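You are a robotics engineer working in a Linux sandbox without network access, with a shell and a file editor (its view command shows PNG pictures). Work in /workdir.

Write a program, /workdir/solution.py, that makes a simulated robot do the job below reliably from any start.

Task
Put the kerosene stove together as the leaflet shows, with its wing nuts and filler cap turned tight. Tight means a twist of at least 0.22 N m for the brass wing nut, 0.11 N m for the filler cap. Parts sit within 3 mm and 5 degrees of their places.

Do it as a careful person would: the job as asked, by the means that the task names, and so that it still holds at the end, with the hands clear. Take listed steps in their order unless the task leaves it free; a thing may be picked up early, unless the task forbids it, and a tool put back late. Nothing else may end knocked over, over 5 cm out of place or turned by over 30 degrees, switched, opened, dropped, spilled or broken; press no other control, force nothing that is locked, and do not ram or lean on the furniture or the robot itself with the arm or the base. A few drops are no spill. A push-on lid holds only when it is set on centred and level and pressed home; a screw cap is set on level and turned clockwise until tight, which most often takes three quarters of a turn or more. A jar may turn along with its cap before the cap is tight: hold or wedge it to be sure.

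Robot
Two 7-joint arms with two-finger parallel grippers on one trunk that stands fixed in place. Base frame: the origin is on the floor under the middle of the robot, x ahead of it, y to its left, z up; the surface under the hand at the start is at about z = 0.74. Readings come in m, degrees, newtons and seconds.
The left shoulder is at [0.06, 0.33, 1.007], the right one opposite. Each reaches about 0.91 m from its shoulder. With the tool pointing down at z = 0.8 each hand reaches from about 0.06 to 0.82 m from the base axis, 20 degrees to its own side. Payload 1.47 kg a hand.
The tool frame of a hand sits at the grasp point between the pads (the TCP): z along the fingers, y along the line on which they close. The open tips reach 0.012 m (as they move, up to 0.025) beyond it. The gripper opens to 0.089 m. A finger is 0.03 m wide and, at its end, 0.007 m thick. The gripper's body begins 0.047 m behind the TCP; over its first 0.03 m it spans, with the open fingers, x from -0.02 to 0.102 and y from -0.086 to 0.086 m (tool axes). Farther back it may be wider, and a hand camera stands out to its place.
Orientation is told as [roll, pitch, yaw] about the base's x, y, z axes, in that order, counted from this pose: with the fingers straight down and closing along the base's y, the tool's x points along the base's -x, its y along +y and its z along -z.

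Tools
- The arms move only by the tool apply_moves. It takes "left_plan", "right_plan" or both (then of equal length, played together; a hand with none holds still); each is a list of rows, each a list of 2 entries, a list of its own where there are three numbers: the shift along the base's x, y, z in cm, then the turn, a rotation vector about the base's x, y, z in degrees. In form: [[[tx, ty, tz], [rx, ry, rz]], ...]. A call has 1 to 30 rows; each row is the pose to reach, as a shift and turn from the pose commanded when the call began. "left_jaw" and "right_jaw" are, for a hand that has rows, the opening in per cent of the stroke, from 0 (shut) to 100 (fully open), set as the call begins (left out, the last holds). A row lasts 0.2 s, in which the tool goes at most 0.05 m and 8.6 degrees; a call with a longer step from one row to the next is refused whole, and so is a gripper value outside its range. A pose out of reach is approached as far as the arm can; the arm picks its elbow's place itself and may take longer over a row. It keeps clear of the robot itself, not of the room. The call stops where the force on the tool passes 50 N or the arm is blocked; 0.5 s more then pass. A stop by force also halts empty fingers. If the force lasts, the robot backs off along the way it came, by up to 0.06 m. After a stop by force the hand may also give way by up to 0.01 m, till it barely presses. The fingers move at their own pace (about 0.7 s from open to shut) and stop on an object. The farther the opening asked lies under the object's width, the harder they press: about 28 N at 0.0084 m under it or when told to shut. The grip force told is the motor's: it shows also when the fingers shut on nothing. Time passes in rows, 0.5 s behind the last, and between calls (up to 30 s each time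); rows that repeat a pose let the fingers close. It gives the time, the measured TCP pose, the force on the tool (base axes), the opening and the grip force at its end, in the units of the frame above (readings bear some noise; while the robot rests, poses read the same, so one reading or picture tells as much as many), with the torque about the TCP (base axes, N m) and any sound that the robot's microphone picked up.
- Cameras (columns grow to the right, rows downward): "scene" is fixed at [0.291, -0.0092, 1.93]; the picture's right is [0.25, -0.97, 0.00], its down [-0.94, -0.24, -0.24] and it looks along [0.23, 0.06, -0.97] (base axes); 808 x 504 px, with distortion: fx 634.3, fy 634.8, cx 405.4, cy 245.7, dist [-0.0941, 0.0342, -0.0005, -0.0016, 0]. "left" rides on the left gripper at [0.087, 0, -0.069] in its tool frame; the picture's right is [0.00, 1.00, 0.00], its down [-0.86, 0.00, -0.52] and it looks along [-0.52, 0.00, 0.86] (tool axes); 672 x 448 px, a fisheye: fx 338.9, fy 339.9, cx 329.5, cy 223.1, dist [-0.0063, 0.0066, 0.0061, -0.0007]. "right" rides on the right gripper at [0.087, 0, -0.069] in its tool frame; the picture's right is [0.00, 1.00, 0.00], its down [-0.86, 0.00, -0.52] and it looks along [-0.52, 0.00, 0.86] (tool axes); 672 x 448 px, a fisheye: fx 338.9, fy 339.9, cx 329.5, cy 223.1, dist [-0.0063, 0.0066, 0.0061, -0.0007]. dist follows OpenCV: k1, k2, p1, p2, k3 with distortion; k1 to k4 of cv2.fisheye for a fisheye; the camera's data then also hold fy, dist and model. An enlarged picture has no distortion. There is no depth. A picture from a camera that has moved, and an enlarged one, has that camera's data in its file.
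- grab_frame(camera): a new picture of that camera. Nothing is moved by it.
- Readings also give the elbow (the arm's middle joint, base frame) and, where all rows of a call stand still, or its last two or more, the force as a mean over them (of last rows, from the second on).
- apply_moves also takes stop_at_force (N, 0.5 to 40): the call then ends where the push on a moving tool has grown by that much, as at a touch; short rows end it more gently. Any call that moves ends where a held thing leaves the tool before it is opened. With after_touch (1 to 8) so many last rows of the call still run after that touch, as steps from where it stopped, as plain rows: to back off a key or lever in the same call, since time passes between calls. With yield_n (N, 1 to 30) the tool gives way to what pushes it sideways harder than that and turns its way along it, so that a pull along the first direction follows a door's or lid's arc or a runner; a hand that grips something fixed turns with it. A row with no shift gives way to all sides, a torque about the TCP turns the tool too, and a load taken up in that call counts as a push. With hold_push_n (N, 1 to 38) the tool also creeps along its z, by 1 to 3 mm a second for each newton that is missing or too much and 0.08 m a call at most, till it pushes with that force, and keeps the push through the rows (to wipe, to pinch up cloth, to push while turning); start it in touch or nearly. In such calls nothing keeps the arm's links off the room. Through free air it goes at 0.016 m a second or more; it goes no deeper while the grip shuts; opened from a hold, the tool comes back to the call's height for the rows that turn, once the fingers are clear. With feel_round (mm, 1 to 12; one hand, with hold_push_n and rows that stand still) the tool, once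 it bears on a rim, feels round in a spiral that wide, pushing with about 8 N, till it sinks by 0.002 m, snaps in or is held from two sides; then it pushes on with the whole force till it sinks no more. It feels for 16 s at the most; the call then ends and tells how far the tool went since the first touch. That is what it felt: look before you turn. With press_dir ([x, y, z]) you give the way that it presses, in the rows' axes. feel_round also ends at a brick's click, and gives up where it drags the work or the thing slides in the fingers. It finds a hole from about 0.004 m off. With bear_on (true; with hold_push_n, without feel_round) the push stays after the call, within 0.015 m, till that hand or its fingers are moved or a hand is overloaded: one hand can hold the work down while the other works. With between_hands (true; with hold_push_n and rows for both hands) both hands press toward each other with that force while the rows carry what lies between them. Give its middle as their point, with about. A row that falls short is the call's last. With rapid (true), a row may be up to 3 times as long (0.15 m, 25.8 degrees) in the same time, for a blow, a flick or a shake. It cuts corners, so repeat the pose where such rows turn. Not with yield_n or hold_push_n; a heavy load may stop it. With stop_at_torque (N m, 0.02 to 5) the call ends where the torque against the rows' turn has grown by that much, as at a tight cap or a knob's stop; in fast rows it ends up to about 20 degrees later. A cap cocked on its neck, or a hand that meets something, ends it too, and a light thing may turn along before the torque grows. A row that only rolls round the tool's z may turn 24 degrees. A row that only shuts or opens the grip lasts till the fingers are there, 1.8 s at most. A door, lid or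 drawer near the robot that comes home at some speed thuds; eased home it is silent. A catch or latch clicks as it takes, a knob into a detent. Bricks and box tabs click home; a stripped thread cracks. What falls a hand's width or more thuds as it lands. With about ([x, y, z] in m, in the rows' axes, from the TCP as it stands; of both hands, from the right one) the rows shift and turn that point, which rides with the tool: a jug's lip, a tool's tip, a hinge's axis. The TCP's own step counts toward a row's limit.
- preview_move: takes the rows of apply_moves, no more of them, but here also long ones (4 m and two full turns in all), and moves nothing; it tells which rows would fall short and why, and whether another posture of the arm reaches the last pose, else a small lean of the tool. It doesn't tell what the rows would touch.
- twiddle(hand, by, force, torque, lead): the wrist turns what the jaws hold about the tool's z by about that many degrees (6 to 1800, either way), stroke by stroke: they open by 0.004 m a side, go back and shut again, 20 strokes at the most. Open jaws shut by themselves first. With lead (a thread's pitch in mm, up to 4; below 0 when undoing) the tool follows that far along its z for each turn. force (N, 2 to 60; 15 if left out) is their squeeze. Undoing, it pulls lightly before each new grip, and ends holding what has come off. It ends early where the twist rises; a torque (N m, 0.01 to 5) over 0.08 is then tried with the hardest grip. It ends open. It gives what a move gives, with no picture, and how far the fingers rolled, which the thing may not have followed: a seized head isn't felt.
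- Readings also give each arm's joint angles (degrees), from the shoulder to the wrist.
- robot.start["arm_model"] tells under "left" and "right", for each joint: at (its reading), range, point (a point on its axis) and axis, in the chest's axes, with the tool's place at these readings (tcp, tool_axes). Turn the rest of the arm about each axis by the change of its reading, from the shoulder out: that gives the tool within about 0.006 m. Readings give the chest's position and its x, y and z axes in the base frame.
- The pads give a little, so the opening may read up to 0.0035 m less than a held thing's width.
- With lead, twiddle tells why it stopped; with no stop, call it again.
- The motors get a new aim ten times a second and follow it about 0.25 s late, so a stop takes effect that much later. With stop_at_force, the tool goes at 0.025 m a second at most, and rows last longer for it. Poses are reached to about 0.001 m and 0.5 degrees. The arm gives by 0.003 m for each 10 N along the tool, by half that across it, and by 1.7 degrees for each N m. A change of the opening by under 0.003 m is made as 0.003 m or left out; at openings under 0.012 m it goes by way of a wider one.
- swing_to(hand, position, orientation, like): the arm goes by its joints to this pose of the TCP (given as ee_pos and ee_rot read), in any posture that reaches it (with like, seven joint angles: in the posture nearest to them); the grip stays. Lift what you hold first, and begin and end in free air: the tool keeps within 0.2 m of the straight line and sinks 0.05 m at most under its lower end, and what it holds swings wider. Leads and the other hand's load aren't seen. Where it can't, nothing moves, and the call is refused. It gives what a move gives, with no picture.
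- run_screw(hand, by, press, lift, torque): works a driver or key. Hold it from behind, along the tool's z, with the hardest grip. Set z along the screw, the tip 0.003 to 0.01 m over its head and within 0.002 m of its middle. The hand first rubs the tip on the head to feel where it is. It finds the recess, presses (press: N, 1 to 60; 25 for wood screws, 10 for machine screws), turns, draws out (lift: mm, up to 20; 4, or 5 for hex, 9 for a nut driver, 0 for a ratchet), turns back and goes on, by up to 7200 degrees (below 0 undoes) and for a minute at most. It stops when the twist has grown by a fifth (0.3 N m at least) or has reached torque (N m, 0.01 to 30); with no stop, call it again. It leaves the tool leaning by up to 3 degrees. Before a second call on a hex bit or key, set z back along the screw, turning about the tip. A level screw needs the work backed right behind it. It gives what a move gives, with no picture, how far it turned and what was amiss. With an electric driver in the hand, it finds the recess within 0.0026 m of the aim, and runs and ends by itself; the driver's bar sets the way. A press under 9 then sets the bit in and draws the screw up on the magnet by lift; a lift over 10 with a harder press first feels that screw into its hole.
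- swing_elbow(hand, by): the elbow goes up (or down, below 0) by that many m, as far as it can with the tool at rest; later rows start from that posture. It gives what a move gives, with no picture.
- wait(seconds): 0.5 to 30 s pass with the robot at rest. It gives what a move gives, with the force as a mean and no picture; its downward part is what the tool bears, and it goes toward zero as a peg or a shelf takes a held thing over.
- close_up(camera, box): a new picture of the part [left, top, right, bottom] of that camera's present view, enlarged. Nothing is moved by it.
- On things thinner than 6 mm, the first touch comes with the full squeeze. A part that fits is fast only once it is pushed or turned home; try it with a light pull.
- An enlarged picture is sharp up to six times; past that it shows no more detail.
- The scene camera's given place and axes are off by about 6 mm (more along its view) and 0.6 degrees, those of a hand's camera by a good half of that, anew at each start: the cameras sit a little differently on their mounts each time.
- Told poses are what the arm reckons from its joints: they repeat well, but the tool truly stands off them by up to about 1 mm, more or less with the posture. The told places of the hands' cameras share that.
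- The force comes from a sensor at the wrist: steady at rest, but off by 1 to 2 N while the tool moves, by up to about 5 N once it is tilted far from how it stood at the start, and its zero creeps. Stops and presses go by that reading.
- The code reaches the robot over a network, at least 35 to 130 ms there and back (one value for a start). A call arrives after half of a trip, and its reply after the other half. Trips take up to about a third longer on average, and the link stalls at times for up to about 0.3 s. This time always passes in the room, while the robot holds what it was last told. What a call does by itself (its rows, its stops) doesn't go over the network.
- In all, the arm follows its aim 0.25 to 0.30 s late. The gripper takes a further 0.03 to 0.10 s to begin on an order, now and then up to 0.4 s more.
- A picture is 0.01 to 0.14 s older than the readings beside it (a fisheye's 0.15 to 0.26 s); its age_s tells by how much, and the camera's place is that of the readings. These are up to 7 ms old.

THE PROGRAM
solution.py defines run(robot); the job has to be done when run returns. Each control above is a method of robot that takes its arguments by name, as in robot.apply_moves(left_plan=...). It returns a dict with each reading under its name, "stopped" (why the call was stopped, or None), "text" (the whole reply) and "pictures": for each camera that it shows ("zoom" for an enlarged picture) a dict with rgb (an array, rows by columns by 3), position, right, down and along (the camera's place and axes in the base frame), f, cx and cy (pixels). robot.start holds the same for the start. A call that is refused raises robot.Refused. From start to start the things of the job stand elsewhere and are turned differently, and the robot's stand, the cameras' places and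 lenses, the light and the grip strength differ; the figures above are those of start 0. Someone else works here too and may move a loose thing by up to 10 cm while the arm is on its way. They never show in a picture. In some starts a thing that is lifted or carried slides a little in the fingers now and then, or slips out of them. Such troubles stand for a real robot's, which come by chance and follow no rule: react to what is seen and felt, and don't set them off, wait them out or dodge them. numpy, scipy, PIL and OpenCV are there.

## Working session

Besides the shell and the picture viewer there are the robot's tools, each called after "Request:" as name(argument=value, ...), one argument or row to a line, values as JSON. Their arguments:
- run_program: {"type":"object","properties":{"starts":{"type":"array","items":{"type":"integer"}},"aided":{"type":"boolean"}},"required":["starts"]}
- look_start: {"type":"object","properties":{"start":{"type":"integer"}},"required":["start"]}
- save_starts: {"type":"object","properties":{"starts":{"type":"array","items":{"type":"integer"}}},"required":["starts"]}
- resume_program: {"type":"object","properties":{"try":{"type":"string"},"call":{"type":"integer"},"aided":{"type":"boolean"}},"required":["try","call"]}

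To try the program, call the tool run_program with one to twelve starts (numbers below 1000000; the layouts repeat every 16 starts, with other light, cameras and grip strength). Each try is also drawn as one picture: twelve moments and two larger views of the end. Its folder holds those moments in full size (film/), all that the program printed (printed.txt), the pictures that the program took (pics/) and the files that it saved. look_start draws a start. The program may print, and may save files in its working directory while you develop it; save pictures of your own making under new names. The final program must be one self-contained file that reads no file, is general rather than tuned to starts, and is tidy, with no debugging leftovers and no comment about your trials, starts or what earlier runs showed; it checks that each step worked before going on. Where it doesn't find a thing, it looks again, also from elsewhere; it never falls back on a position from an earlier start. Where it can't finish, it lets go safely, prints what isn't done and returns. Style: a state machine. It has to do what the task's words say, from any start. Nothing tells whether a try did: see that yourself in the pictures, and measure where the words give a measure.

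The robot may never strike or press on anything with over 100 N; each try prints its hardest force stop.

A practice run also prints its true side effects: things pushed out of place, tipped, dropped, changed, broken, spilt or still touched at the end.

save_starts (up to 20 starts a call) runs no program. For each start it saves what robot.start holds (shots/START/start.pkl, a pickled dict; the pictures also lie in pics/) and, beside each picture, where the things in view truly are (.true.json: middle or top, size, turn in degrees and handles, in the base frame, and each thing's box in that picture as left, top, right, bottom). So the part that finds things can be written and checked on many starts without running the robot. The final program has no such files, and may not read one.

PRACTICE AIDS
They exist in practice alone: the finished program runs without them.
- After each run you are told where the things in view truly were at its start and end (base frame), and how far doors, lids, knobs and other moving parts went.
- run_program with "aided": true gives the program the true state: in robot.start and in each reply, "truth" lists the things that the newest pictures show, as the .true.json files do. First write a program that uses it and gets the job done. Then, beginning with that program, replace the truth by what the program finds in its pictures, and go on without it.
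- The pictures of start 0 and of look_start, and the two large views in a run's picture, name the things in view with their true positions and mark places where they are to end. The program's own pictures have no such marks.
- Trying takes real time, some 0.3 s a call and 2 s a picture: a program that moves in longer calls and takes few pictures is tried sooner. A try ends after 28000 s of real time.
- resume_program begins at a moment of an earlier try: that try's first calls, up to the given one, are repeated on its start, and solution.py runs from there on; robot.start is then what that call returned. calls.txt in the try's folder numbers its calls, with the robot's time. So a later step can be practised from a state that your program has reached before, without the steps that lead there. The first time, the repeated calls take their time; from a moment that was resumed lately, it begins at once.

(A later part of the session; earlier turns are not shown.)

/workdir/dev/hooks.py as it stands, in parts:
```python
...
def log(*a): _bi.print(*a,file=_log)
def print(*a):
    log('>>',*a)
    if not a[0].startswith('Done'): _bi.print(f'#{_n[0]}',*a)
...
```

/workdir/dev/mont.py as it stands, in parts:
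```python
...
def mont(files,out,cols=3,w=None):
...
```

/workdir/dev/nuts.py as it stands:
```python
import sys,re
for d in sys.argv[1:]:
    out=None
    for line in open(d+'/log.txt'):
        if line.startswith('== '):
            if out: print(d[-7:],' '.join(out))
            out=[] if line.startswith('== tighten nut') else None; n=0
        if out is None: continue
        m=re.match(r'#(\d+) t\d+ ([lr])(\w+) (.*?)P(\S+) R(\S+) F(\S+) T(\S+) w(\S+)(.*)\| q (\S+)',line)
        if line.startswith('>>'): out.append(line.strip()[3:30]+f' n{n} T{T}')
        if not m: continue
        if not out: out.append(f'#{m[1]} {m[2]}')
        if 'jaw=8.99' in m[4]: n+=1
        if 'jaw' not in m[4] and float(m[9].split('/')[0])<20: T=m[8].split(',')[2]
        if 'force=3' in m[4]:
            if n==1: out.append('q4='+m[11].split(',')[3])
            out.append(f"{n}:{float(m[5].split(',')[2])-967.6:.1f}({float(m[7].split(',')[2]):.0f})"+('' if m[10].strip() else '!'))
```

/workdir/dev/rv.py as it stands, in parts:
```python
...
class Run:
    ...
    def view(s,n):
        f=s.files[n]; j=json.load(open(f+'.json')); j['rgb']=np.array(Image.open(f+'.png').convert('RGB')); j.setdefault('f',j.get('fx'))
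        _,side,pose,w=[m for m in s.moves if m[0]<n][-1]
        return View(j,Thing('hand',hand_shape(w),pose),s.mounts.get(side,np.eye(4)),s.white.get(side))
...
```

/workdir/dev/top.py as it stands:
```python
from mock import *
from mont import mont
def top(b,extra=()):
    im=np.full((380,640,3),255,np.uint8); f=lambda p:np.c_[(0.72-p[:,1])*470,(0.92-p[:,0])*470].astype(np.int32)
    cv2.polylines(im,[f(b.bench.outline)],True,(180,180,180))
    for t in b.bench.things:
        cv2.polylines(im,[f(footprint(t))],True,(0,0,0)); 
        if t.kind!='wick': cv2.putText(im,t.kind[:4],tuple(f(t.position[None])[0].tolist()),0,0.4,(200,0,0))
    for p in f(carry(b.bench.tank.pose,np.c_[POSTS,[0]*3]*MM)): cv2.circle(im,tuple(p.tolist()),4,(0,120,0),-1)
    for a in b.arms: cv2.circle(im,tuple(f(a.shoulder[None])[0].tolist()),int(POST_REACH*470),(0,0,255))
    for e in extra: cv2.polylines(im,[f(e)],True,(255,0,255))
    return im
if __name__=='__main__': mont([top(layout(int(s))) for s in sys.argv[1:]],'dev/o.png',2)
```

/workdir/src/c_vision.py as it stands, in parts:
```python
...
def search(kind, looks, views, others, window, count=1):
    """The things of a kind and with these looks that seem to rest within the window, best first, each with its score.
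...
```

```bash
cd /workdir; tail -c +29001 src/g_task.py; cat dev/hooks.py
```

```text
# ---- development hooks
import pickle as _pk, time as _time, sys as _sys, os as _os, builtins as _bi, traceback as _tb
np.set_printoptions(precision=4,suppress=True,linewidth=170)
_log=open('log.txt','w',buffering=1); _n=[0]; _t0=_time.time(); _B=[None]
def log(*a): _bi.print(*a,file=_log)
def print(*a):
    log('>>',*a)
    if not a[0].startswith('Done'): _bi.print(f'#{_n[0]}',*a)
def mm(p): return (np.asarray(p)*1000).round(1)
_call=Link.call
def _f(v,d=1,k=1): return ','.join(f'{x*k:.{d}f}' for x in v)
def _logged(self,control,**k):
    r=_call(self,control,**k); _n[0]+=1
    if control in('grab_frame','close_up'): return r
    side='left' if 'left_plan' in k or k.get('hand')=='left' else 'right' if 'right_plan' in k or k.get('hand')=='right' else getattr(self,'side','left'); self.side=side
    g=lambda n:r.get(f'{side}_{n}')
    opts=' '.join(f"{a.split('_')[-1]}={b:.3g}" if isinstance(b,float) else f"{a.split('_')[-1]}={b}" for a,b in k.items() if 'plan' not in a and a not in('like','position','orientation','hand'))
    st=(r['stopped'] or ''); st=st.split('): ')[-1][:26] if st else ''
    log(f"#{_n[0]} t{r['time']:.0f} {side[0]}{len(k.get(side+'_plan',[])) or control} {opts} P{_f(g('ee_pos'),1,1000)} R{_f(g('ee_rot'))} F{_f(g('ft_force'))} T{_f(g('wrist_torque'),2)} w{g('width')*1000:.1f}/{g('grip_force'):.0f} {st}",*['SOUND '+l[:90] for l in r['text'].splitlines() if any(w in l.lower() for w in ('sound','heard','thud','crack','click','microph'))],'| q',_f(g('joint angles'),0))
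    return r
Link.call=_logged
def overlay(name,v,things,others=(),scale=1):
    im=cv2.resize(v.rgb,None,fx=scale,fy=scale,interpolation=cv2.INTER_CUBIC)
    for t in things:
        e=v.visible_edges(t,[o for o in others if o is not t])
        for u in v.project(carry(t.pose,e[:,:3])): cv2.circle(im,tuple((((u+0.5)*scale-0.5)*16).round().astype(int).tolist()),12,(0,255,255),-1,cv2.LINE_AA,4)
    cv2.imwrite(f'o{_n[0]:04d}_{name.replace(" ","_")}.jpg',im[...,::-1])
class _P(_pk.Pickler):
    def persistent_id(s,o):
        if isinstance(o,type) and globals().get(o.__name__) is o and o.__module__==Link.__module__: return ('c',o.__name__)
        if isinstance(o,Shape):
            for k,v in SHAPES.items():
                if v is o: return ('s',k)
        if isinstance(o,Seat) and o in LEAFLET+[ON_THE_TABLE]: return ('l',(LEAFLET+[ON_THE_TABLE]).index(o))
        if o is s.robot: return ('r',0)
        if isinstance(o,np.ndarray) and o.size>50000: return ('n',0)
class _U(_pk.Unpickler):
    def persistent_load(s,p): return globals()[p[1]] if p[0]=='c' else SHAPES[p[1]] if p[0]=='s' else (LEAFLET+[ON_THE_TABLE])[p[1]] if p[0]=='l' else None if p[0]=='n' else s.robot
def save(b,name):
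    with open(f'{name}.pkl','wb') as f:
        p=_P(f); p.robot=b.link.robot; p.dump((b,_n[0]))
def restore(path,robot):
    u=_U(open('/workdir/runs/'+path+'.pkl','rb')); u.robot=robot
    b,_n[0]=u.load(); b.link.readings.update(robot.start); _B[0]=b
    for a in b.arms:
        if length(a.aim[:3,3]-a.pose[:3,3])>0.003: log('REPLAY DIVERGED',desc(a.aim),desc(a.pose)); a.aim=a.pose
    return b
def desc(p): return f"[{_f(p[:3,3],1,1000)} | {_f(Rotation.from_matrix(p[:3,:3]).as_euler('xyz',degrees=True))}]"
Match.__repr__=lambda m:f'M({m.share:.2f},{m.count})'
def shot(a,name,half=0.045,z=0.02):
    v=a.look(carry(a.pose,np.array([[0,-half,z],[0,half,z]]))); cv2.imwrite(f's{_n[0]:04d}_{name}.jpg',v.rgb[...,::-1]); return v
def _state(name):
    f=getattr(Builder,name)
    def g(self):
        _B[0]=self; c=_time.process_time()
        if name=='plan': save(self,f'p{_n[0]:04d}')
        log('==',name,self.seats[0].kind if self.seats else '',f'real {_time.time()-_t0:.0f}')
        r=f(self); e=self.errand
        if name=='plan' and r is State.FETCH: log('  errand',e.thing.kind,e.arm.side,'seat' if e.seat is not ON_THE_TABLE else 'RELAY '+desc(e.goal),f'{e.effort:.1f}',_f(tool_angles(e.thing.pose@e.grip.pose),0),'->',_f(tool_angles(self.target@e.grip.pose),0),f'cpu {_time.process_time()-c:.0f}')
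        return r
    setattr(Builder,name,g)
for _s in State:
    if _s is not State.END: _state(_s.value)
_depth=[0]; _solve=solve; _x=[None]
def solve(*a):
    r=_solve(*a); _x[0]=r[0]; return r
def _traced(name):
    f=globals()[name]
    def g(thing,*a,**k):
        _depth[0]+=1
        try: r=f(thing,*a,**k)
        finally: _depth[0]-=1
        if not _depth[0]:
            who=_sys._getframe(1).f_code.co_name
            if who=='locate': who=_sys._getframe(2).f_code.co_name
            if name=='search': log('  search',who,thing,a[0].slant,[(round(s,2),desc(t.pose)) for s,t in r])
            elif name=='fit_mount': log('  mount',desc(r[0]),desc(r[1]),r[2])
            elif name=='wicks_in': log('  wicks',[_f(w.position[:2],0,1000) for w in r])
            else:
                views=a[1] if name=='best_fit' else [a[1]] if name=='search_stove' else [a[0]] if name=='find_held' else a[0]; d=step_between(thing.pose,r[0]); R=np.eye(3)
                if who=='look_at_load': R=views[0].hand.pose[:3,:3]
                log(f'  {name} {who} {thing.kind} {r[1]} d{_f(d[0]@R,1,1000)} r{_f(d[1]@R)} s{_x[0][6]*100:.1f}')
                if views and (who!='review' or r[1].share<SEEN): overlay(f'{who}_{thing.kind}',views[0],[thing.at(r[0])],[o for o in _B[0].bench.things if o is not thing and not(thing.kind==o.kind and thing.kind in('tank','rack','plate')) and not(thing.shape is not SHAPES[thing.kind] and o in _B[0].bench.holders)])
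        return r
    globals()[name]=g
for _s in ('fit','best_fit','fit_on_table','find_near','find_lie','find_held','search_stove','search','fit_mount','wicks_in'): _traced(_s)
```

```bash
cd /workdir; for n in 88 89 90 91 92 93 94 95 96 97 98 99; do echo "--- $n"; head -c 900 runs/046_start$n/printed.txt; grep -c . runs/046_start$n/log.txt; grep SOUND runs/046_start$n/log.txt | cut -c1-220 | head -5; done; ls runs/046_start90 | head -30
```

```text
--- 88
#349 Setback: the fingers didn't close on the nut as they should.
#353 The nut stands elsewhere now.
#754 The stove is put together.
1015
--- 89
#728 The stove is put together.
960
--- 90
#150 Setback: the left hand was stopped on its way (stopped in row 13 (left hand): the held thing left the tool; the commanded pose is now the measured one).
solution.py:1930: UserWarning: Gimbal lock detected. Setting third angle to zero since it is not possible to uniquely determine all angles.
  for entry in search(kind, looks, views, self.bench.things, window, self.missing(kind))]
#210 Looking again for the wick.
#252 Looking again for the wick.
#288 Looking again for the wick.
#329 Looking again for the wick.
#383 Looking again for the wick.
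#418 Looking again for the wick.
#460 Looking again for the wick.
#496 Not done: wick, dipstick, cap, narrow sleeve, spreader, wide sleeve, chimney, plate, nut, nut, nut, pan ring.
626
#150 t309 l21  P478.4,241.2,1048.4 R-0.2,-10.2,113.9 F0.3,-0.1,0.0 T0.00,0.05,0.02 w0.0/20 the held thing left the to SOUND heard: thud | q 9,-5,7,108,-7,83,-49
--- 91
#461 Setback: the fingers didn't close on the nut as they should.
#465 The nut stands elsewhere now.
#827 The stove is put together.
1129
--- 92
#129 Setback: the left hand was stopped on its way (stopped in row 12 (left hand): the held thing left the tool; the commanded pose is now the measured one).
solution.py:1930: UserWarning: Gimbal lock detected. Setting third angle to zero since it is not possible to uniquely determine all angles.
  for entry in search(kind, looks, views, self.bench.things, window, self.missing(kind))]
#161 Setback: no hand can bring the wick to its place.
#163 Setback: no hand can bring the wick to its place.
#165 Setback: no hand can bring the wick to its place.
#167 Setback: no hand can bring the wick to its place.
#168 Setback: no hand can bring the wick to its place.
#169 Setback: no hand can bring the wick to its place.
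#170 Setback: no hand can bring the wick to its place.
#171 Setback: no hand can bring the wick to its place.
#173 Not done: wick, dipstick, cap, narrow sleeve, spreader, wide sleeve272
#129 t256 l21  P451.6,362.7,1082.0 R-0.4,0.0,-142.6 F-0.1,0.0,0.0 T-0.02,-0.03,0.00 w0.0/23 the held thing left the to SOUND heard: thud | q 24,-18,-24,115,-8,82,40
--- 93
#63 Setback: the nut didn't come up with the hand.
#338 Setback: the right hand was stopped on its way (stopped in row 6 (right hand): the held thing left the tool; the commanded pose is now the measured one).
#453 Setback: the fingers didn't close on the plate as they should.
#458 Setback: the plate isn't where it was.
#472 The rack stands elsewhere now.
#482 Setback: the plate wouldn't slide (stopped in row 13 (left hand): the held thing left the tool; the commanded pose is now the measured one).
#880 The stove is put together.
1211
#338 t709 r19  P653.8,-420.5,1016.5 R0.2,0.1,57.8 F-0.5,0.1,0.6 T-0.03,-0.07,0.00 w0.0/18 the held thing left the to SOUND heard: thud | q 2,26,-16,74,7,80,110
--- 94
#724 The stove is put together.
970
--- 95
#194 Setback: the fingers didn't close on the cap as they should.
#198 The cap stands elsewhere now.
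#415 Setback: the nut slipped out of the fingers.
#524 Setback: the nut doesn't go into its place.
#574 Setback: the nut doesn't go into its place.
#638 Setback: the nut doesn't go into its place.
#688 Setback: the nut doesn't go into its place.
#752 Setback: the nut doesn't go into its place.
#802 Setback: the nut doesn't go into its place.
#866 Setback: the nut doesn't go into its place.
#876 Not done: nut, nut, nut, pan ring.
1141
--- 96
#271 Setback: the left hand was stopped on its way (stopped in row 5 (left hand): the held thing left the tool; the commanded pose is now the measured one).
solution.py:1930: UserWarning: Gimbal lock detected. Setting third angle to zero since it is not possible to uniquely determine all angles.
  for entry in search(kind, looks, views, self.bench.things, window, self.missing(kind))]
#342 Looking again for the narrow sleeve.
#376 Looking again for the narrow sleeve.
#400 Looking again for the narrow sleeve.
#434 Looking again for the narrow sleeve.
#466 Looking again for the narrow sleeve.
#500 Looking again for the narrow sleeve.
#532 Looking again for the narrow sleeve.
#565 Not done: narrow sleeve, spreader, wide sleeve, chimney, plate, nut, nut, nut, pan ring.
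725
#271 t548 l17  P428.3,-176.8,1073.2 R0.1,0.2,-106.4 F-0.1,0.0,-0.4 T0.00,-0.01,0.00 w0.0/17 the held thing left the to SOUND heard: thud | q 48,37,11,48,-7,96,130
#273 t550 l2  P428.1,-176.6,1087.6 R0.2,0.2,-106.3 F-0.1,0.2,-0.2 T-0.01,0.00,0.01 w9.9/0  SOUND heard: thud, thud | q 49,39,11,42,-7,100,130
#274 t555 l20  P347.1,446.4,1159.5 R0.0,0.3,-158.1 F0.0,0.0,-0.2 T0.01,0.00,0.00 w9.9/0  SOUND heard: thud | q 10,-32,-20,112,-11,98,13
--- 97
#186 Setback: the fingers didn't close on the dipstick as they should.
#190 The dipstick stands elsewhere now.
#196 Setback: the fingers didn't close on the dipstick as they should.
#200 The dipstick stands elsewhere now.
#790 The stove is put together.
1067
--- 98
#90 Setback: the tank isn't where it was.
#459 Setback: the tank was moved.
#460 Looking again for the plate.
#460 Looking again for the plate.
#460 Looking again for the plate.
#460 Looking again for the plate.
#460 Looking again for the plate.
#460 Looking again for the plate.
#460 Looking again for the plate.
#461 Not done: plate, nut, nut, nut, pan ring.
670
--- 99
#271 The pan ring stands elsewhere now.
#828 The stove is put together.
1118
calls.txt
film
film.png
kept
log.txt
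o0049_confirm_nut.jpg
o0057_take_stock_rack.jpg
o0060_fetch_wick.jpg
o0066_look_at_stove_tank.jpg
o0068_look_at_guide_tank.jpg
o0068_look_at_load_wick.jpg
o0074_look_at_guide_tank.jpg
o0074_shows_seated_wick.jpg
o0077_fetch_wick.jpg
o0083_look_at_stove_tank.jpg
o0085_look_at_guide_tank.jpg
o0085_look_at_load_wick.jpg
o0091_look_at_guide_tank.jpg
o0091_shows_seated_wick.jpg
o0094_fetch_wick.jpg
o0100_look_at_stove_tank.jpg
o0102_look_at_guide_tank.jpg
o0102_look_at_load_wick.jpg
o0108_look_at_guide_tank.jpg
o0108_shows_seated_wick.jpg
o0111_fetch_wick.jpg
o0117_look_at_stove_tank.jpg
o0119_look_at_guide_tank.jpg
o0119_look_at_load_wick.jpg
o0125_look_at_guide_tank.jpg
```

```bash
cd /workdir; cat dev/seg.sh; python dev/nuts.py runs/046_* 2>&1 | tail -50
```

```text
#!/bin/bash
# seg.sh dir from to [width]: log between call numbers
awk -v a=$2 -v b=$3 '/^#[0-9]+ /{n=substr($1,2)+0} n>=a&&n<=b' /workdir/runs/$1/log.txt | sed -E 's/ *\| q .*//; s/ +/ /g; s/-0\.0+([, ])/0\1/g; s/([ ,RFTdrs])0\.0+([, ])/\10\2/g' | grep -vE "${X:-^$}" | cut -c1-${4:-140}
start88 #413 l Done: nut. n13 T0.47
start88 #524 r Done: nut. n13 T0.61
start88 #640 r Done: nut. n13 T0.55
start89 #403 l Done: nut. n13 T0.44
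start89 #516 l Done: nut. n13 T0.37
start89 #619 l Done: nut. n13 T0.40
start91 #483 l Done: nut. n13 T0.55
start91 #593 r Done: nut. n13 T0.39
start91 #704 r Done: nut. n13 T0.46
start93 #530 l Done: nut. n13 T0.36
start93 #629 r Done: nut. n13 T0.41
start93 #780 l Done: nut. n13 T0.50
start94 #429 l Done: nut. n13 T0.35
start94 #526 l Done: nut. n13 T0.45
start94 #626 l Done: nut. n13 T0.36
start97 #454 r Done: nut. n13 T0.39
start97 #566 l Done: nut. n13 T0.39
start97 #684 l Done: nut. n13 T0.39
start99 #469 l Done: nut. n13 T0.59
start99 #587 l Done: nut. n13 T0.59
start99 #703 r Done: nut. n13 T0.59
```

```bash
cd /workdir/dev; ls ../runs/046_start90/film ../runs/046_start92/film; X='^$' ./seg.sh 046_start90 143 212 170 | head -80
```

```text
../runs/046_start90/film:
00_0s.png
01_25s.png
02_78s.png
03_149s.png
04_216s.png
05_270s.png
06_382s.png
07_479s.png
08_674s.png
09_836s.png
10_1092s.png
11_1167s.png

../runs/046_start92/film:
00_0s.png
01_18s.png
02_37s.png
03_73s.png
04_94s.png
05_145s.png
06_165s.png
07_194s.png
08_231s.png
09_272s.png
10_324s.png
11_368s.png
#143 t298 l14 jaw=24.7 P376.7,353.0,915.4 R0.1,-9.9,-175.4 F0.3,0,0.0 T0,0.05,0 w21.6/0
 fit review rack M(0.92,269) d1.6,0.1,-0.1 r0,0,0 s-1.0
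 fit review nut M(0.82,121) d0.3,1.6,0 r0,0,-0.1 s-1.4
 find_near fetch wick M(1.00,60) d-0.2,0.1,0 r0,0,0 s0.1
== pick wick real 518
#146 t299 l1 P376.9,353.2,915.7 R0.1,-9.9,-175.4 F0.2,-0.1,0 T0.01,0.04,0.01 w21.6/0
#147 t303 l20 force=4 P376.8,353.4,820.9 R0.1,-9.9,-175.4 F0.4,-0.2,-0.1 T0.02,0.06,0 w21.6/0
#148 t304 l1 jaw=0 P376.8,353.5,820.9 R0.1,-9.9,-175.4 F0.4,-0.1,-0.1 T0,0.07,0 w8.0/24
#149 t306 l7 P376.6,353.6,916.4 R0.1,-9.9,-175.4 F0.6,-0.2,-0.5 T0.01,0.10,0 w8.0/24
== aim wick real 526
#150 t309 l21 P478.4,241.2,1048.4 R-0.2,-10.2,113.9 F0.3,-0.1,0 T0,0.05,0.02 w0.0/20 the held thing left the to SOUND heard: thud
>> Setback: the left hand was stopped on its way (stopped in row 13 (left hand): the held thing left the tool; the commanded pose is now the measured one).
== recover wick real 529
#151 t310 l1 jaw=11.2 P478.5,241.1,1048.3 R-0.2,-10.1,114.0 F0.5,0.2,-0.1 T-0.04,0.07,0.02 w9.9/0
#152 t312 l5 P478.1,241.2,1108.0 R-0.2,-10.1,114.0 F0.4,-0.1,-0.1 T0.01,0.06,0.02 w9.9/0
== seek wick real 531
#153 t315 l11 jaw=100 P363.8,399.8,957.7 R0.3,15.0,80.1 F0.8,0.1,-0.4 T-0.04,0.11,-0.02 w88.8/0
#155 t321 l25 jaw=100 P389.4,541.1,1013.4 R0.1,0.1,-99.9 F0.6,-0.1,-0.3 T0.02,0.09,0.02 w88.8/0
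#157 t324 l12 jaw=100 P488.4,422.9,1012.9 R0.1,0,-179.8 F0.6,0.2,-0.2 T-0.03,0.11,0.01 w88.8/0
 find_near take_stock rack M(0.64,483) d-0.5,-0.1,-0.1 r0,0,0 s-0.4
 wicks []
 search discover wick 90 [(0.13, '[459.9,272.7,743.9 | 81.3,90.0,0.0]')]
#159 t332 l11 jaw=100 P513.9,285.6,890.8 R25.0,14.8,140.0 F1.1,0.1,-0.7 T-0.07,0.15,-0.08 w88.8/0
#161 t337 l20 jaw=100 P380.8,212.2,965.5 R0.2,-0.1,20.0 F0.6,0,-0.1 T0.01,0.10,0.01 w88.8/0
 find_lie confirm wick M(0.17,25) d1.0,-1.5,0 r0,0.0,2.1 s0.0
 fit_on_table confirm wick M(0.17,14) d-0.5,0.4,0 r0,0.0,-5.0 s0.0
 fit_on_table confirm wick M(0.11,8) d-0.4,-0.5,0 r0,0.0,0.7 s0.0
#163 t341 l9 jaw=100 P388.0,262.7,939.7 R-24.8,14.9,59.8 F0.8,0.6,-0.6 T-0.12,0.08,-0.07 w88.8/0
#165 t346 l18 jaw=100 P596.9,243.6,1013.3 R0,0.0,179.9 F0.3,0.1,-0.3 T-0.02,0.06,0 w88.8/0
#167 t350 l20 jaw=100 P511.7,365.6,1010.9 R-25.0,15.2,-40.2 F1.1,-0.1,-0.4 T0,0.19,-0.03 w88.8/0
 search discover wick 90 [(0.19, '[686.0,89.4,743.9 | 113.6,90.0,0.0]'), (0.12, '[484.7,265.4,743.9 | -172.8,90.0,0.0]')]
#169 t361 l16 jaw=100 P656.1,31.2,899.5 R-0.2,29.9,-119.8 F-0.1,0.4,0.3 T-0.08,0.01,0 w88.8/0
#171 t368 l30 jaw=100 P605.8,4.7,965.8 R0.2,0.2,40.1 F0.3,0.1,-0.4 T-0.02,0.05,0.01 w88.8/0
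 find_lie confirm wick M(0.22,12) d-37.1,-46.4,0 r0,0,170.7 s0.2
 fit_on_table confirm wick M(0.27,12) d0.8,0.2,0 r0,0,2.2 s-0.4
 fit_on_table confirm wick M(0.75,3) d-1.5,-1.2,0 r0,0,-1.1 s0.0
#173 t374 l18 jaw=100 P503.4,312.3,890.2 R25.1,14.9,140.3 F0.9,0.2,-0.8 T-0.09,0.12,-0.05 w88.8/0
#175 t378 l17 P346.9,446.0,1160.0 R0,0.3,-157.8 F0.5,0.1,-0.7 T-0.03,0.09,0 w88.8/0
#176 t382 lswing_to P369.8,330.6,1160.4 R0.1,0.1,-179.8 F0.3,0.3,-0.4 T-0.04,0.07,0.01 w88.8/0
#177 t388 l26 jaw=100 P371.2,238.7,965.2 R-0.1,0.1,19.9 F0.3,0.2,-0.4 T-0.03,0.06,0.02 w88.8/0
 find_lie confirm wick M(0.24,40) d4.5,10.2,0 r0,0.0,21.9 s1.1
 fit_on_table confirm wick M(0.38,32) d-0.5,-0.2,0 r0,0.0,-0.1 s0.0
 fit_on_table confirm wick M(0.27,22) d0.5,1.7,0 r0,0.0,6.6 s0.0
#179 t395 l20 jaw=100 P498.5,283.0,1098.7 R25.3,14.9,140.3 F0.8,0.3,-1.0 T-0.11,0.12,-0.05 w88.8/0
#181 t399 l20 jaw=100 P393.5,213.9,1226.7 R-0.1,0,19.9 F0.4,0.3,-0.4 T-0.04,0.06,0.01 w88.8/0
 find_lie confirm wick M(0.12,20) d-6.6,-6.1,0 r0,0,0 s0.0
 fit_on_table confirm wick M(0.24,20) d0,0,0 r0,0.0,0 s-0.0
 fit_on_table confirm wick M(0.00,0) d0,0.0,0 r0,0.0,0 s0.0
#183 t407 l29 jaw=100 P354.6,536.5,1099.5 R0.2,5.0,-145.2 F0.2,0.3,-0.5 T-0.04,0.03,0 w88.8/0
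#185 t410 l8 jaw=100 P580.4,629.9,1100.1 R0.1,24.9,-150.2 F-0.3,0.4,0.1 T-0.06,-0.02,-0.02 w88.8/0
#187 t412 l11 jaw=100 P737.7,270.2,1099.8 R-0.1,29.8,175.0 F0.2,1.0,-0.2 T-0.13,0.04,-0.07 w88.8/0
#189 t416 l12 jaw=100 P520.7,-84.9,1100.0 R0,25.1,138.2 F0.4,0.5,-0.8 T-0.10,0.03,-0.02 w88.8/0
#191 t418 l9 jaw=100 P354.3,159.8,1099.3 R-0.1,5.0,150.0 F0.4,0.1,-0.7 T-0.02,0.07,0.01 w88.8/0
#193 t421 l10 P346.9,445.9,1159.8 R0,-0.2,-158.2 F0.5,0.1,-0.5 T-0.03,0.07,0 w88.8/0
#194 t423 rswing_to P370.1,-329.8,1159.7 R0.1,-0.1,-179.7 F0.4,-0.1,0.3 T0.01,0.06,0.02 w88.8/0
#195 t425 r8 jaw=100 P354.4,-536.4,1099.9 R0.1,5.1,145.1 F0.7,-0.3,0.3 T0.04,0.11,0 w88.8/0
#197 t427 r8 jaw=100 P579.9,-630.0,1100.1 R-0.1,24.9,149.8 F0.5,-0.1,0 T0,0.06,0 w88.8/0
#199 t430 r11 jaw=100 P737.6,-270.5,1099.7 R0.1,30.0,-174.8 F0.4,-0.3,-0.3 T0.03,0.03,0.03 w88.8/0
#201 t434 r12 jaw=100 P520.3,84.8,1100.0 R0,24.9,-138.0 F0.5,0.1,-0.3 T-0.01,0.05,0.04 w88.8/0
#203 t436 r9 jaw=100 P354.5,-159.8,1099.4 R-0.2,5.0,-150.1 F0.7,-0.1,-0.2 T0,0.08,0.02 w88.8/0
 fit_on_table forget_the_absent plate M(0.58,710) d-0.1,0.3,0 r0,0,-0.1 s-0.2
 fit_on_table forget_the_absent pan ring M(0.72,768) d0.9,1.4,0 r0,0,-0.1 s-0.4
 fit_on_table forget_the_absent chimney M(0.58,404) d0.1,0.6,0 r0,0,0 s0.3
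 fit_on_table forget_the_absent wide sleeve M(0.59,389) d1.7,1.2,0 r0,0,0 s-0.4
 fit_on_table forget_the_absent narrow sleeve M(0.54,268) d0.7,1.2,0 r0,0,0.0 s-0.4
 fit_on_table forget_the_absent spreader M(0.70,199) d1.1,1.4,0 r0,0.0,0 s-0.6
 fit_on_table forget_the_absent rack M(0.88,769) d0.4,0.8,0 r0,0,0 s-0.2
 fit_on_table forget_the_absent cap M(0.72,209) d-0.4,0.7,0 r0,0,0.0 s-0.7
 fit_on_table forget_the_absent dipstick M(0.62,143) d0.6,0.1,0 r0,0,-1.2 s-0.9
 fit_on_table forget_the_absent nut M(0.63,307) d-1.0,1.2,0 r0,0,-1.5 s0.0
 fit_on_table forget_the_absent nut M(0.68,339) d-0.4,0,0 r0,0,-0.4 s-0.9
 fit_on_table forget_the_absent nut M(0.66,293) d-0.9,0.9,0 r0,0,-1.1 s-1.4
 search discover wick 90 [(0.25, '[690.4,74.8,743.9 | 122.4,90.0,0.0]'), (0.17, '[545.5,-552.7,743.9 | 0.3,90.0,0.0]'), (0.17, '[581.7,-552.8,743.9 | 0.3,90.0,0.0]'), (0.
#205 t452 r10 P347.0,-446.3,1159.5 R0.1,0,157.9 F0.3,0.2,-0.1 T-0.01,0.04,0.01 w88.8/0
#206 t454 lswing_to P590.2,329.7,1159.3 R-0.1,0.1,-179.9 F0.2,0.2,-0.5 T-0.03,0.03,0.01 w88.8/0
#207 t458 l17 jaw=100 P656.4,19.4,899.8 R-0.2,30.0,-120.1 F0,0.7,0.3 T-0.11,0.02,-0.02 w88.8/0
#209 t465 l28 jaw=100 P606.0,-7.9,965.6 R0.1,-0.1,40.1 F0.4,0.2,-0.5 T-0.02,0.06,0.01 w88.8/0
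 find_lie confirm wick M(0.16,24) d-1.3,5.0,0 r0,0,-7.1 s0.0
 fit_on_table confirm wick M(0.16,12) d-2.3,2.2,0 r0,0,3.4 s-0.0
 fit_on_table confirm wick M(0.22,18) d3.1,-2.0,0 r0,0,-5.5 s0.0
```

```bash
cd /workdir/dev; cat rv.py; cat st.py; cat mont.py
```

```text
# views of a run, by call number, rebuilt from its log and pics
import sys, json, glob, re, os, pickle
sys.path.insert(0,'/workdir/dev')
from lib import *
from PIL import Image
from mont import mont
np.set_printoptions(precision=2,suppress=True,linewidth=170)
def desc(p): return f"[{(p[:3,3]*1000).round(1)} | {Rotation.from_matrix(p[:3,:3]).as_euler('xyz',degrees=True).round(1)}]"
def pose_of(t):
    a,b=t.split('|'); return frame(np.array(a.split(','),float)/1000,*np.array(b.split(','),float))
class Run:
    def __init__(s,name):
        s.d=d='/workdir/runs/'+name; s.log=open(d+'/log.txt').read().splitlines()
        calls=[int(l.split()[0]) for l in open(d+'/calls.txt') if l.split()[-1] in('grab_frame','close_up')]
        files=[f[:-4] for f in sorted(glob.glob(d+('/kept' if os.path.isdir(d+'/kept') else '/pics')+'/*.png'),key=lambda f:int(os.path.basename(f).split('_')[0])) if not os.path.basename(f).startswith('000_')]
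        s.files=dict(zip(calls,files)); s.calls=calls; s.moves=[]; s.mounts={}; side=None
        for l in s.log:
            m=re.match(r'#(\d+) t\d+ ([lr])\S* .*?P(\S+) R(\S+) .* w([\d.]+)/',l)
            if m: side=m[2]; s.moves.append((int(m[1]),side,tool_pose(np.array(m[3].split(','),float)/1000,*np.array(m[4].split(','),float)),float(m[5])/1000))
            m=re.match(r'\s*mount \[(.*?)\] \[(.*?)\]',l)
            if m: s.mounts[side]=pose_of(m[2]); s.tank=pose_of(m[1])
        s.white={}
        if len(calls)>=10:
            for k,cs in (('l',calls[:5]),('r',calls[5:10])): s.white[k]=table_colour([s.view(c) for c in cs])
    def view(s,n):
        f=s.files[n]; j=json.load(open(f+'.json')); j['rgb']=np.array(Image.open(f+'.png').convert('RGB')); j.setdefault('f',j.get('fx'))
        _,side,pose,w=[m for m in s.moves if m[0]<n][-1]
        return View(j,Thing('hand',hand_shape(w),pose),s.mounts.get(side,np.eye(4)),s.white.get(side))
    def survey(s): return [s.view(c) for c in s.calls[:10]]
def draw(v,things,others=(),scale=1):
    im=cv2.resize(v.rgb,None,fx=scale,fy=scale,interpolation=cv2.INTER_CUBIC)
    for t in things:
        e=v.visible_edges(t,[o for o in others if o is not t])
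        for u in v.project(carry(t.pose,e[:,:3])): cv2.circle(im,tuple((((u+0.5)*scale-0.5)*16).round().astype(int).tolist()),18,(0,255,255),-1,cv2.LINE_AA,4)
    return im
# planner state of a run, offline
import sys,glob,pickle,os
from mock import *
import lib
from top import top,mont
class U(pickle.Unpickler):
    def persistent_load(s,p): return getattr(lib,p[1]) if p[0]=='c' else SHAPES[p[1]] if p[0]=='s' else (LEAFLET+[ON_THE_TABLE])[p[1]] if p[0]=='l' else None
def state(run,call=9999):
    f=[f for f in sorted(glob.glob(f'/workdir/runs/{run}/p0*.pkl')) if int(os.path.basename(f)[1:5])<=call][-1]
    b=U(open(f,'rb')).load()[0]
    for a in b.arms: put(b,a,a.rest_pose)
    for a in b.arms: a.__dict__.setdefault('strength',28)
    b.planner.__dict__.setdefault('rack_home',None)
    return b
import sys, numpy as np
from PIL import Image, ImageDraw
def mont(files,out,cols=3,w=None):
    ims=[Image.open(f).convert('RGB') if isinstance(f,str) else Image.fromarray(f) for f in files]
    if w: ims=[i.resize((w,int(i.height*w/i.width)),Image.LANCZOS) for i in ims]
    W=max(i.width for i in ims);H=max(i.height for i in ims)
    rows=(len(ims)+cols-1)//cols
    o=Image.new('RGB',(W*min(cols,len(ims)),H*rows))
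    for k,i in enumerate(ims):
        if isinstance(files[k],str): ImageDraw.Draw(i).text((3,3),files[k].split('/')[-1],fill=(255,255,0))
        o.paste(i,((k%cols)*W,(k//cols)*H))
    o.save(out)
if __name__=='__main__':
    mont(sys.argv[4:],sys.argv[1],int(sys.argv[2]),int(sys.argv[3]))
```

```bash
cd /workdir/dev; cat > /tmp/v.py <<'E'
from rv import *
r=Run('046_start90')
ims=[r.view(c).rgb for c in (160,162,164,168)]
mont(ims,'/tmp/m.png',2,560)
E
PYTHONPATH=. python /tmp/v.py
```

```text
Traceback (most recent call last):
  File "/tmp/v.py", line 1, in <module>
    from rv import *
  File "/workdir/dev/rv.py", line 4, in <module>
    from lib import *
  File "/workdir/dev/lib.py", line 14, in <module>
    import cv2
ModuleNotFoundError: No module named 'cv2'
```

View /tmp/m.png

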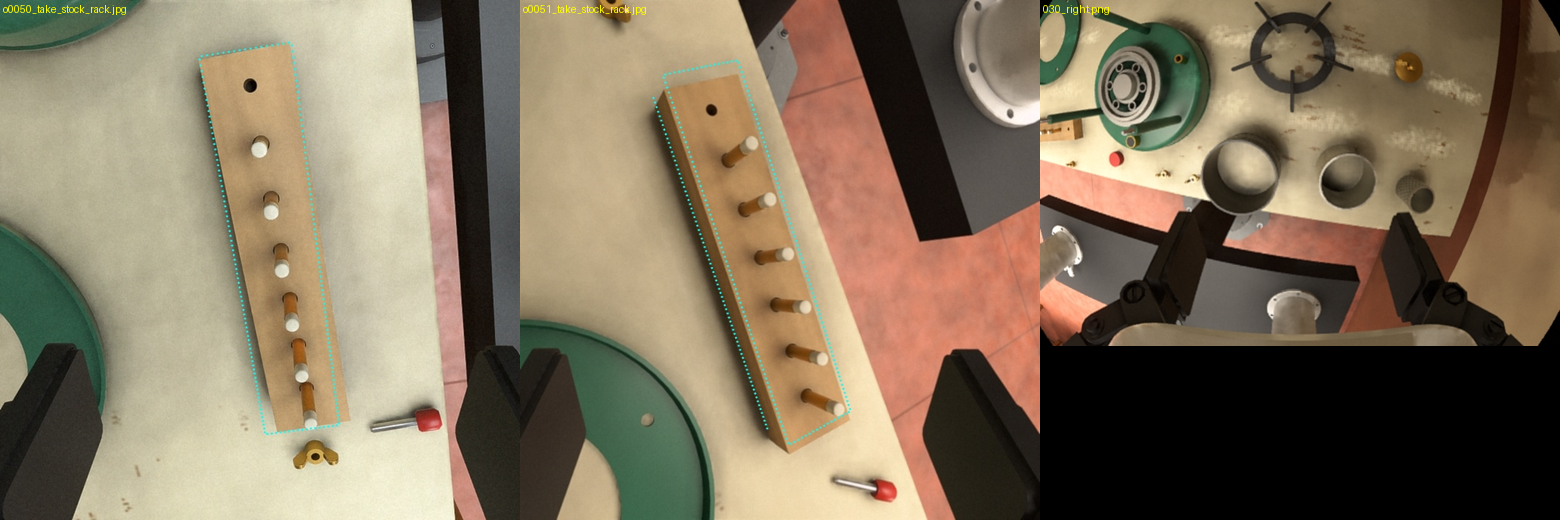

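```bash
cd /workdir/dev; echo $PYTHONPATH; cp /tmp/v.py v_.py; python v_.py
```

```text
(no output)
```

View /tmp/m.png

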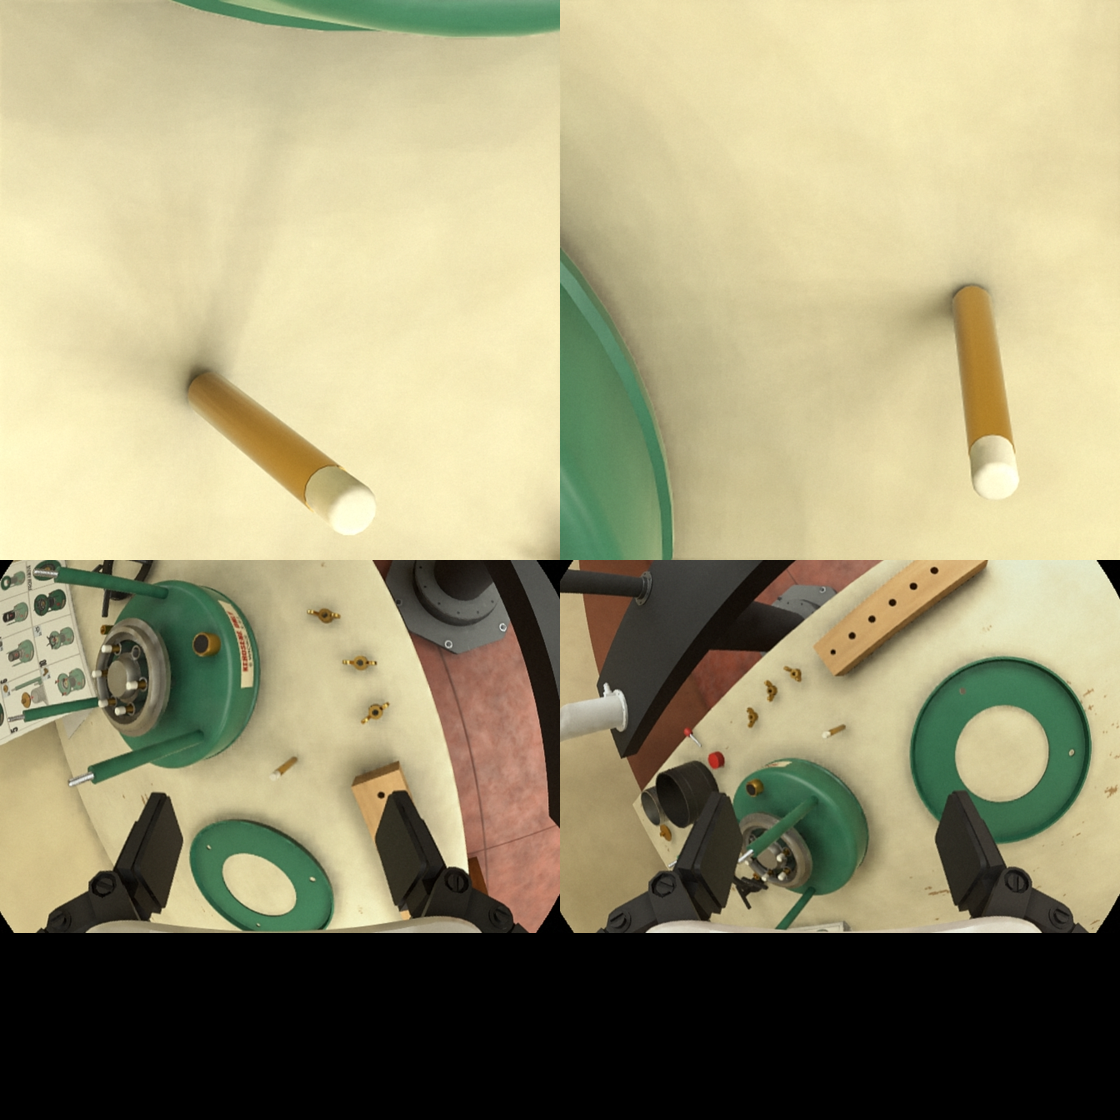

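```bash
cd /workdir; cat > dev/slips.py <<'E'
import glob,re,sys,os
tot=0
for d in sorted(glob.glob('/workdir/runs/0*')):
    if not os.path.exists(d+'/log.txt') or int(os.path.basename(d)[:3])<int(sys.argv[1]): continue
    L=open(d+'/log.txt').read().splitlines(); st=''; last=''; er=''; tot+=1
    end=[l for l in L if l.startswith('>> The stove is') or l.startswith('>> Not done')]
    for l in L:
        if l.startswith('=='): st=l.split()[1]
        if l.startswith('  errand'): er=' '.join(l.split()[1:4])
        if l.startswith('#'): last=l
        if l.startswith('>> Setback') and re.search("left the tool|didn't come up|slipped|in the fingers",l):
            m=re.match(r'#(\d+) t(\d+) (\S+).* P(\S+) R(\S+)',last); row=re.search(r'row (\d+)',l)
            print(os.path.basename(d),f'#{m[1]} t{m[2]}',st,er,m[3],'row',row and row[1],'P',m[4],'|',l[12:50] if not row else '','=>','OK' if end and 'stove is' in end[0] else 'FAIL')
print(tot)
E
python dev/slips.py 30
```

```text
031_start33 #319 t581 pick wide sleeve right r7 row None P 320.7,-458.6,927.5 | the wide sleeve didn't come up with th => FAIL
031_start33 #363 t656 aim plate left seat l17 row 9 P 606.6,155.3,1033.2 |  => FAIL
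031_start33 #400 t719 pick plate left seat l7 row None P 627.2,170.6,857.1 | the plate didn't come up with the hand => FAIL
031_start33 #409 t737 pick plate left seat l7 row None P 625.2,179.4,802.7 | the plate didn't come up with the hand => FAIL
031_start33 #422 t761 pick plate right seat r7 row None P 452.0,195.1,808.2 | the plate didn't come up with the hand => FAIL
031_start33 #433 t780 pick plate right seat r7 row None P 460.7,193.9,793.4 | the plate didn't come up with the hand => FAIL
031_start33 #445 t809 aim plate left seat l14 row 1 P 624.1,167.8,865.0 |  => FAIL
031_start34 #90 t155 slide tank left RELAY l6 row 4 P 628.4,77.1,971.9 |  => FAIL
031_start34 #102 t171 slide tank left RELAY l6 row 4 P 624.0,76.0,970.8 |  => FAIL
031_start34 #116 t190 slide tank left RELAY l6 row 5 P 615.3,76.8,969.7 |  => FAIL
031_start35 #109 t222 slide tank left RELAY l6 row 3 P 720.7,153.0,972.3 |  => FAIL
031_start35 #129 t252 slide tank left RELAY l6 row 3 P 717.2,150.4,970.7 |  => FAIL
031_start35 #143 t276 slide tank left RELAY l6 row 3 P 719.8,153.8,972.2 |  => FAIL
031_start36 #332 t607 pick plate left seat l7 row None P 657.8,304.4,856.1 | the plate didn't come up with the hand => OK
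031_start40 #339 t626 aim plate left seat l16 row 6 P 701.6,374.4,1030.8 |  => OK
031_start44 #402 t664 insert plate left seat l7 row None P 453.1,215.8,971.9 | the plate slipped out of the fingers. => FAIL
031_start46 #76 t132 slide tank left RELAY l6 row 3 P 638.8,207.8,970.5 |  => FAIL
031_start46 #90 t151 slide tank left RELAY l6 row 4 P 643.3,205.9,970.5 |  => FAIL
031_start46 #117 t190 slide tank left RELAY l6 row 3 P 638.8,205.6,972.5 |  => FAIL
031_start46 #131 t208 slide tank left RELAY l6 row 4 P 636.2,205.8,972.3 |  => FAIL
032_start33 #52 t115 pick  l7 row None P 636.7,285.2,836.0 | the plate didn't come up with the hand => OK
032_start33 #88 t244 aim  l3 row None P 635.4,277.8,856.3 | the plate isn't to be seen in the fing => OK
032_start33 #156 t408 pick  l7 row None P 628.3,271.8,847.7 | the plate didn't come up with the hand => OK
036_start50 #380 t661 pick plate left seat l7 row None P 628.6,445.3,801.5 | the plate didn't come up with the hand => FAIL
036_start50 #389 t675 pick plate left seat l7 row None P 626.5,383.9,813.2 | the plate didn't come up with the hand => FAIL
036_start50 #398 t690 pick plate left seat l7 row None P 681.1,489.4,812.8 | the plate didn't come up with the hand => FAIL
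036_start50 #439 t763 pick plate left seat l7 row None P 631.7,394.1,804.0 | the plate didn't come up with the hand => FAIL
036_start51 #101 t212 slide tank left RELAY l8 row 25 P 515.3,159.4,958.8 |  => FAIL
036_start59 #113 t245 slide tank left RELAY l8 row 21 P 523.8,178.5,958.3 |  => FAIL
036_start61 #254 t461 pick narrow sleeve right r7 row None P 609.7,-354.4,880.0 | the narrow sleeve didn't come up with  => OK
036_start61 #337 t605 pick nut left RELAY l7 row None P 425.4,152.1,845.4 | the nut didn't come up with the hand. => OK
039_start59 #180 t388 aim plate left seat l30 row 4 P 610.9,364.4,976.2 |  => FAIL
042_start65 #328 t639 pick wide sleeve right r7 row None P 290.6,-530.1,928.1 | the wide sleeve didn't come up with th => OK
042_start65 #339 t657 pick wide sleeve right r7 row None P 316.7,-590.9,928.1 | the wide sleeve didn't come up with th => OK
042_start65 #369 t716 pick chimney right seat r7 row None P 356.9,-257.5,934.0 | the chimney didn't come up with the ha => OK
042_start70 #301 t550 aim wide sleeve left l17 row 6 P 429.6,-146.1,1102.8 |  => FAIL
042_start70 #370 t700 aim nut right RELAY r11 row 10 P 396.1,-117.1,890.2 |  => FAIL
042_start74 #263 t503 pick narrow sleeve right r7 row None P 593.9,-284.3,904.7 | the narrow sleeve didn't come up with  => FAIL
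043_start66 #266 t616 pick narrow sleeve left l7 row None P 526.1,-100.2,904.4 | the narrow sleeve didn't come up with  => OK
045_start77 #302 t911 aim wide sleeve right r2 row None P 537.0,26.4,1035.3 | the wide sleeve isn't to be seen in th => OK
045_start77 #307 t916 aim wide sleeve right r2 row None P 536.8,27.5,1034.8 | the wide sleeve isn't to be seen in th => OK
045_start77 #310 t923 aim wide sleeve right r21 row None P 432.2,-272.6,926.4 | the wide sleeve isn't to be seen in th => OK
045_start78 #287 t541 aim narrow sleeve right r21 row 12 P 640.7,-35.2,985.8 |  => OK
045_start78 #351 t666 aim spreader right seat r21 row 7 P 685.3,-172.6,1020.0 |  => OK
045_start82 #323 t607 aim wide sleeve right r2 row None P 573.0,109.7,1037.7 | the wide sleeve isn't to be seen in th => FAIL
045_start82 #328 t611 aim wide sleeve right r2 row None P 572.1,108.9,1037.3 | the wide sleeve isn't to be seen in th => FAIL
045_start82 #331 t618 aim wide sleeve right r19 row None P 425.8,-342.8,929.6 | the wide sleeve isn't to be seen in th => FAIL
045_start82 #334 t623 aim wide sleeve right r14 row None P 360.1,56.4,929.5 | the wide sleeve isn't to be seen in th => FAIL
045_start82 #337 t629 aim wide sleeve right r14 row None P 426.2,-342.6,929.7 | the wide sleeve isn't to be seen in th => FAIL
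045_start82 #340 t634 aim wide sleeve right r14 row None P 359.4,56.4,928.6 | the wide sleeve isn't to be seen in th => FAIL
045_start82 #343 t640 aim wide sleeve right r14 row None P 425.8,-343.0,929.5 | the wide sleeve isn't to be seen in th => FAIL
045_start82 #346 t645 aim wide sleeve right r14 row None P 359.7,56.8,929.7 | the wide sleeve isn't to be seen in th => FAIL
045_start82 #349 t651 aim wide sleeve right r14 row None P 425.6,-342.7,929.2 | the wide sleeve isn't to be seen in th => FAIL
045_start82 #352 t656 aim wide sleeve right r14 row None P 359.5,56.8,929.5 | the wide sleeve isn't to be seen in th => FAIL
045_start82 #355 t662 aim wide sleeve right r14 row None P 425.3,-343.1,929.3 | the wide sleeve isn't to be seen in th => FAIL
045_start86 #284 t547 aim narrow sleeve right r22 row 4 P 550.9,-351.6,1030.2 |  => OK
045_start86 #303 t590 pick narrow sleeve right r7 row None P 545.0,-360.1,906.1 | the narrow sleeve didn't come up with  => OK
045_start86 #458 t883 aim nut left RELAY l13 row 6 P 420.9,-12.2,865.4 |  => OK
045_start86 #789 t1617 pick nut left RELAY l7 row None P 412.8,-41.8,828.7 | the nut didn't come up with the hand. => OK
045_start87 #60 t142 pick nut right RELAY r7 row None P 470.9,128.3,863.5 | the nut didn't come up with the hand. => FAIL
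046_start90 #150 t309 aim wick left seat l21 row 13 P 478.4,241.2,1048.4 |  => FAIL
046_start92 #129 t256 aim wick left seat l21 row 12 P 451.6,362.7,1082.0 |  => FAIL
046_start93 #63 t172 pick nut right RELAY r7 row None P 426.7,153.1,861.9 | the nut didn't come up with the hand. => OK
046_start93 #338 t709 aim spreader right seat r19 row 6 P 653.8,-420.5,1016.5 |  => OK
046_start93 #481 t998 slide plate left RELAY l6 row 13 P 512.1,353.2,907.3 |  => OK
046_start95 #415 t834 insert nut left seat l7 row None P 655.5,96.8,983.5 | the nut slipped out of the fingers. => FAIL
046_start96 #271 t548 aim narrow sleeve left l17 row 5 P 428.3,-176.8,1073.2 |  => FAIL
82
```

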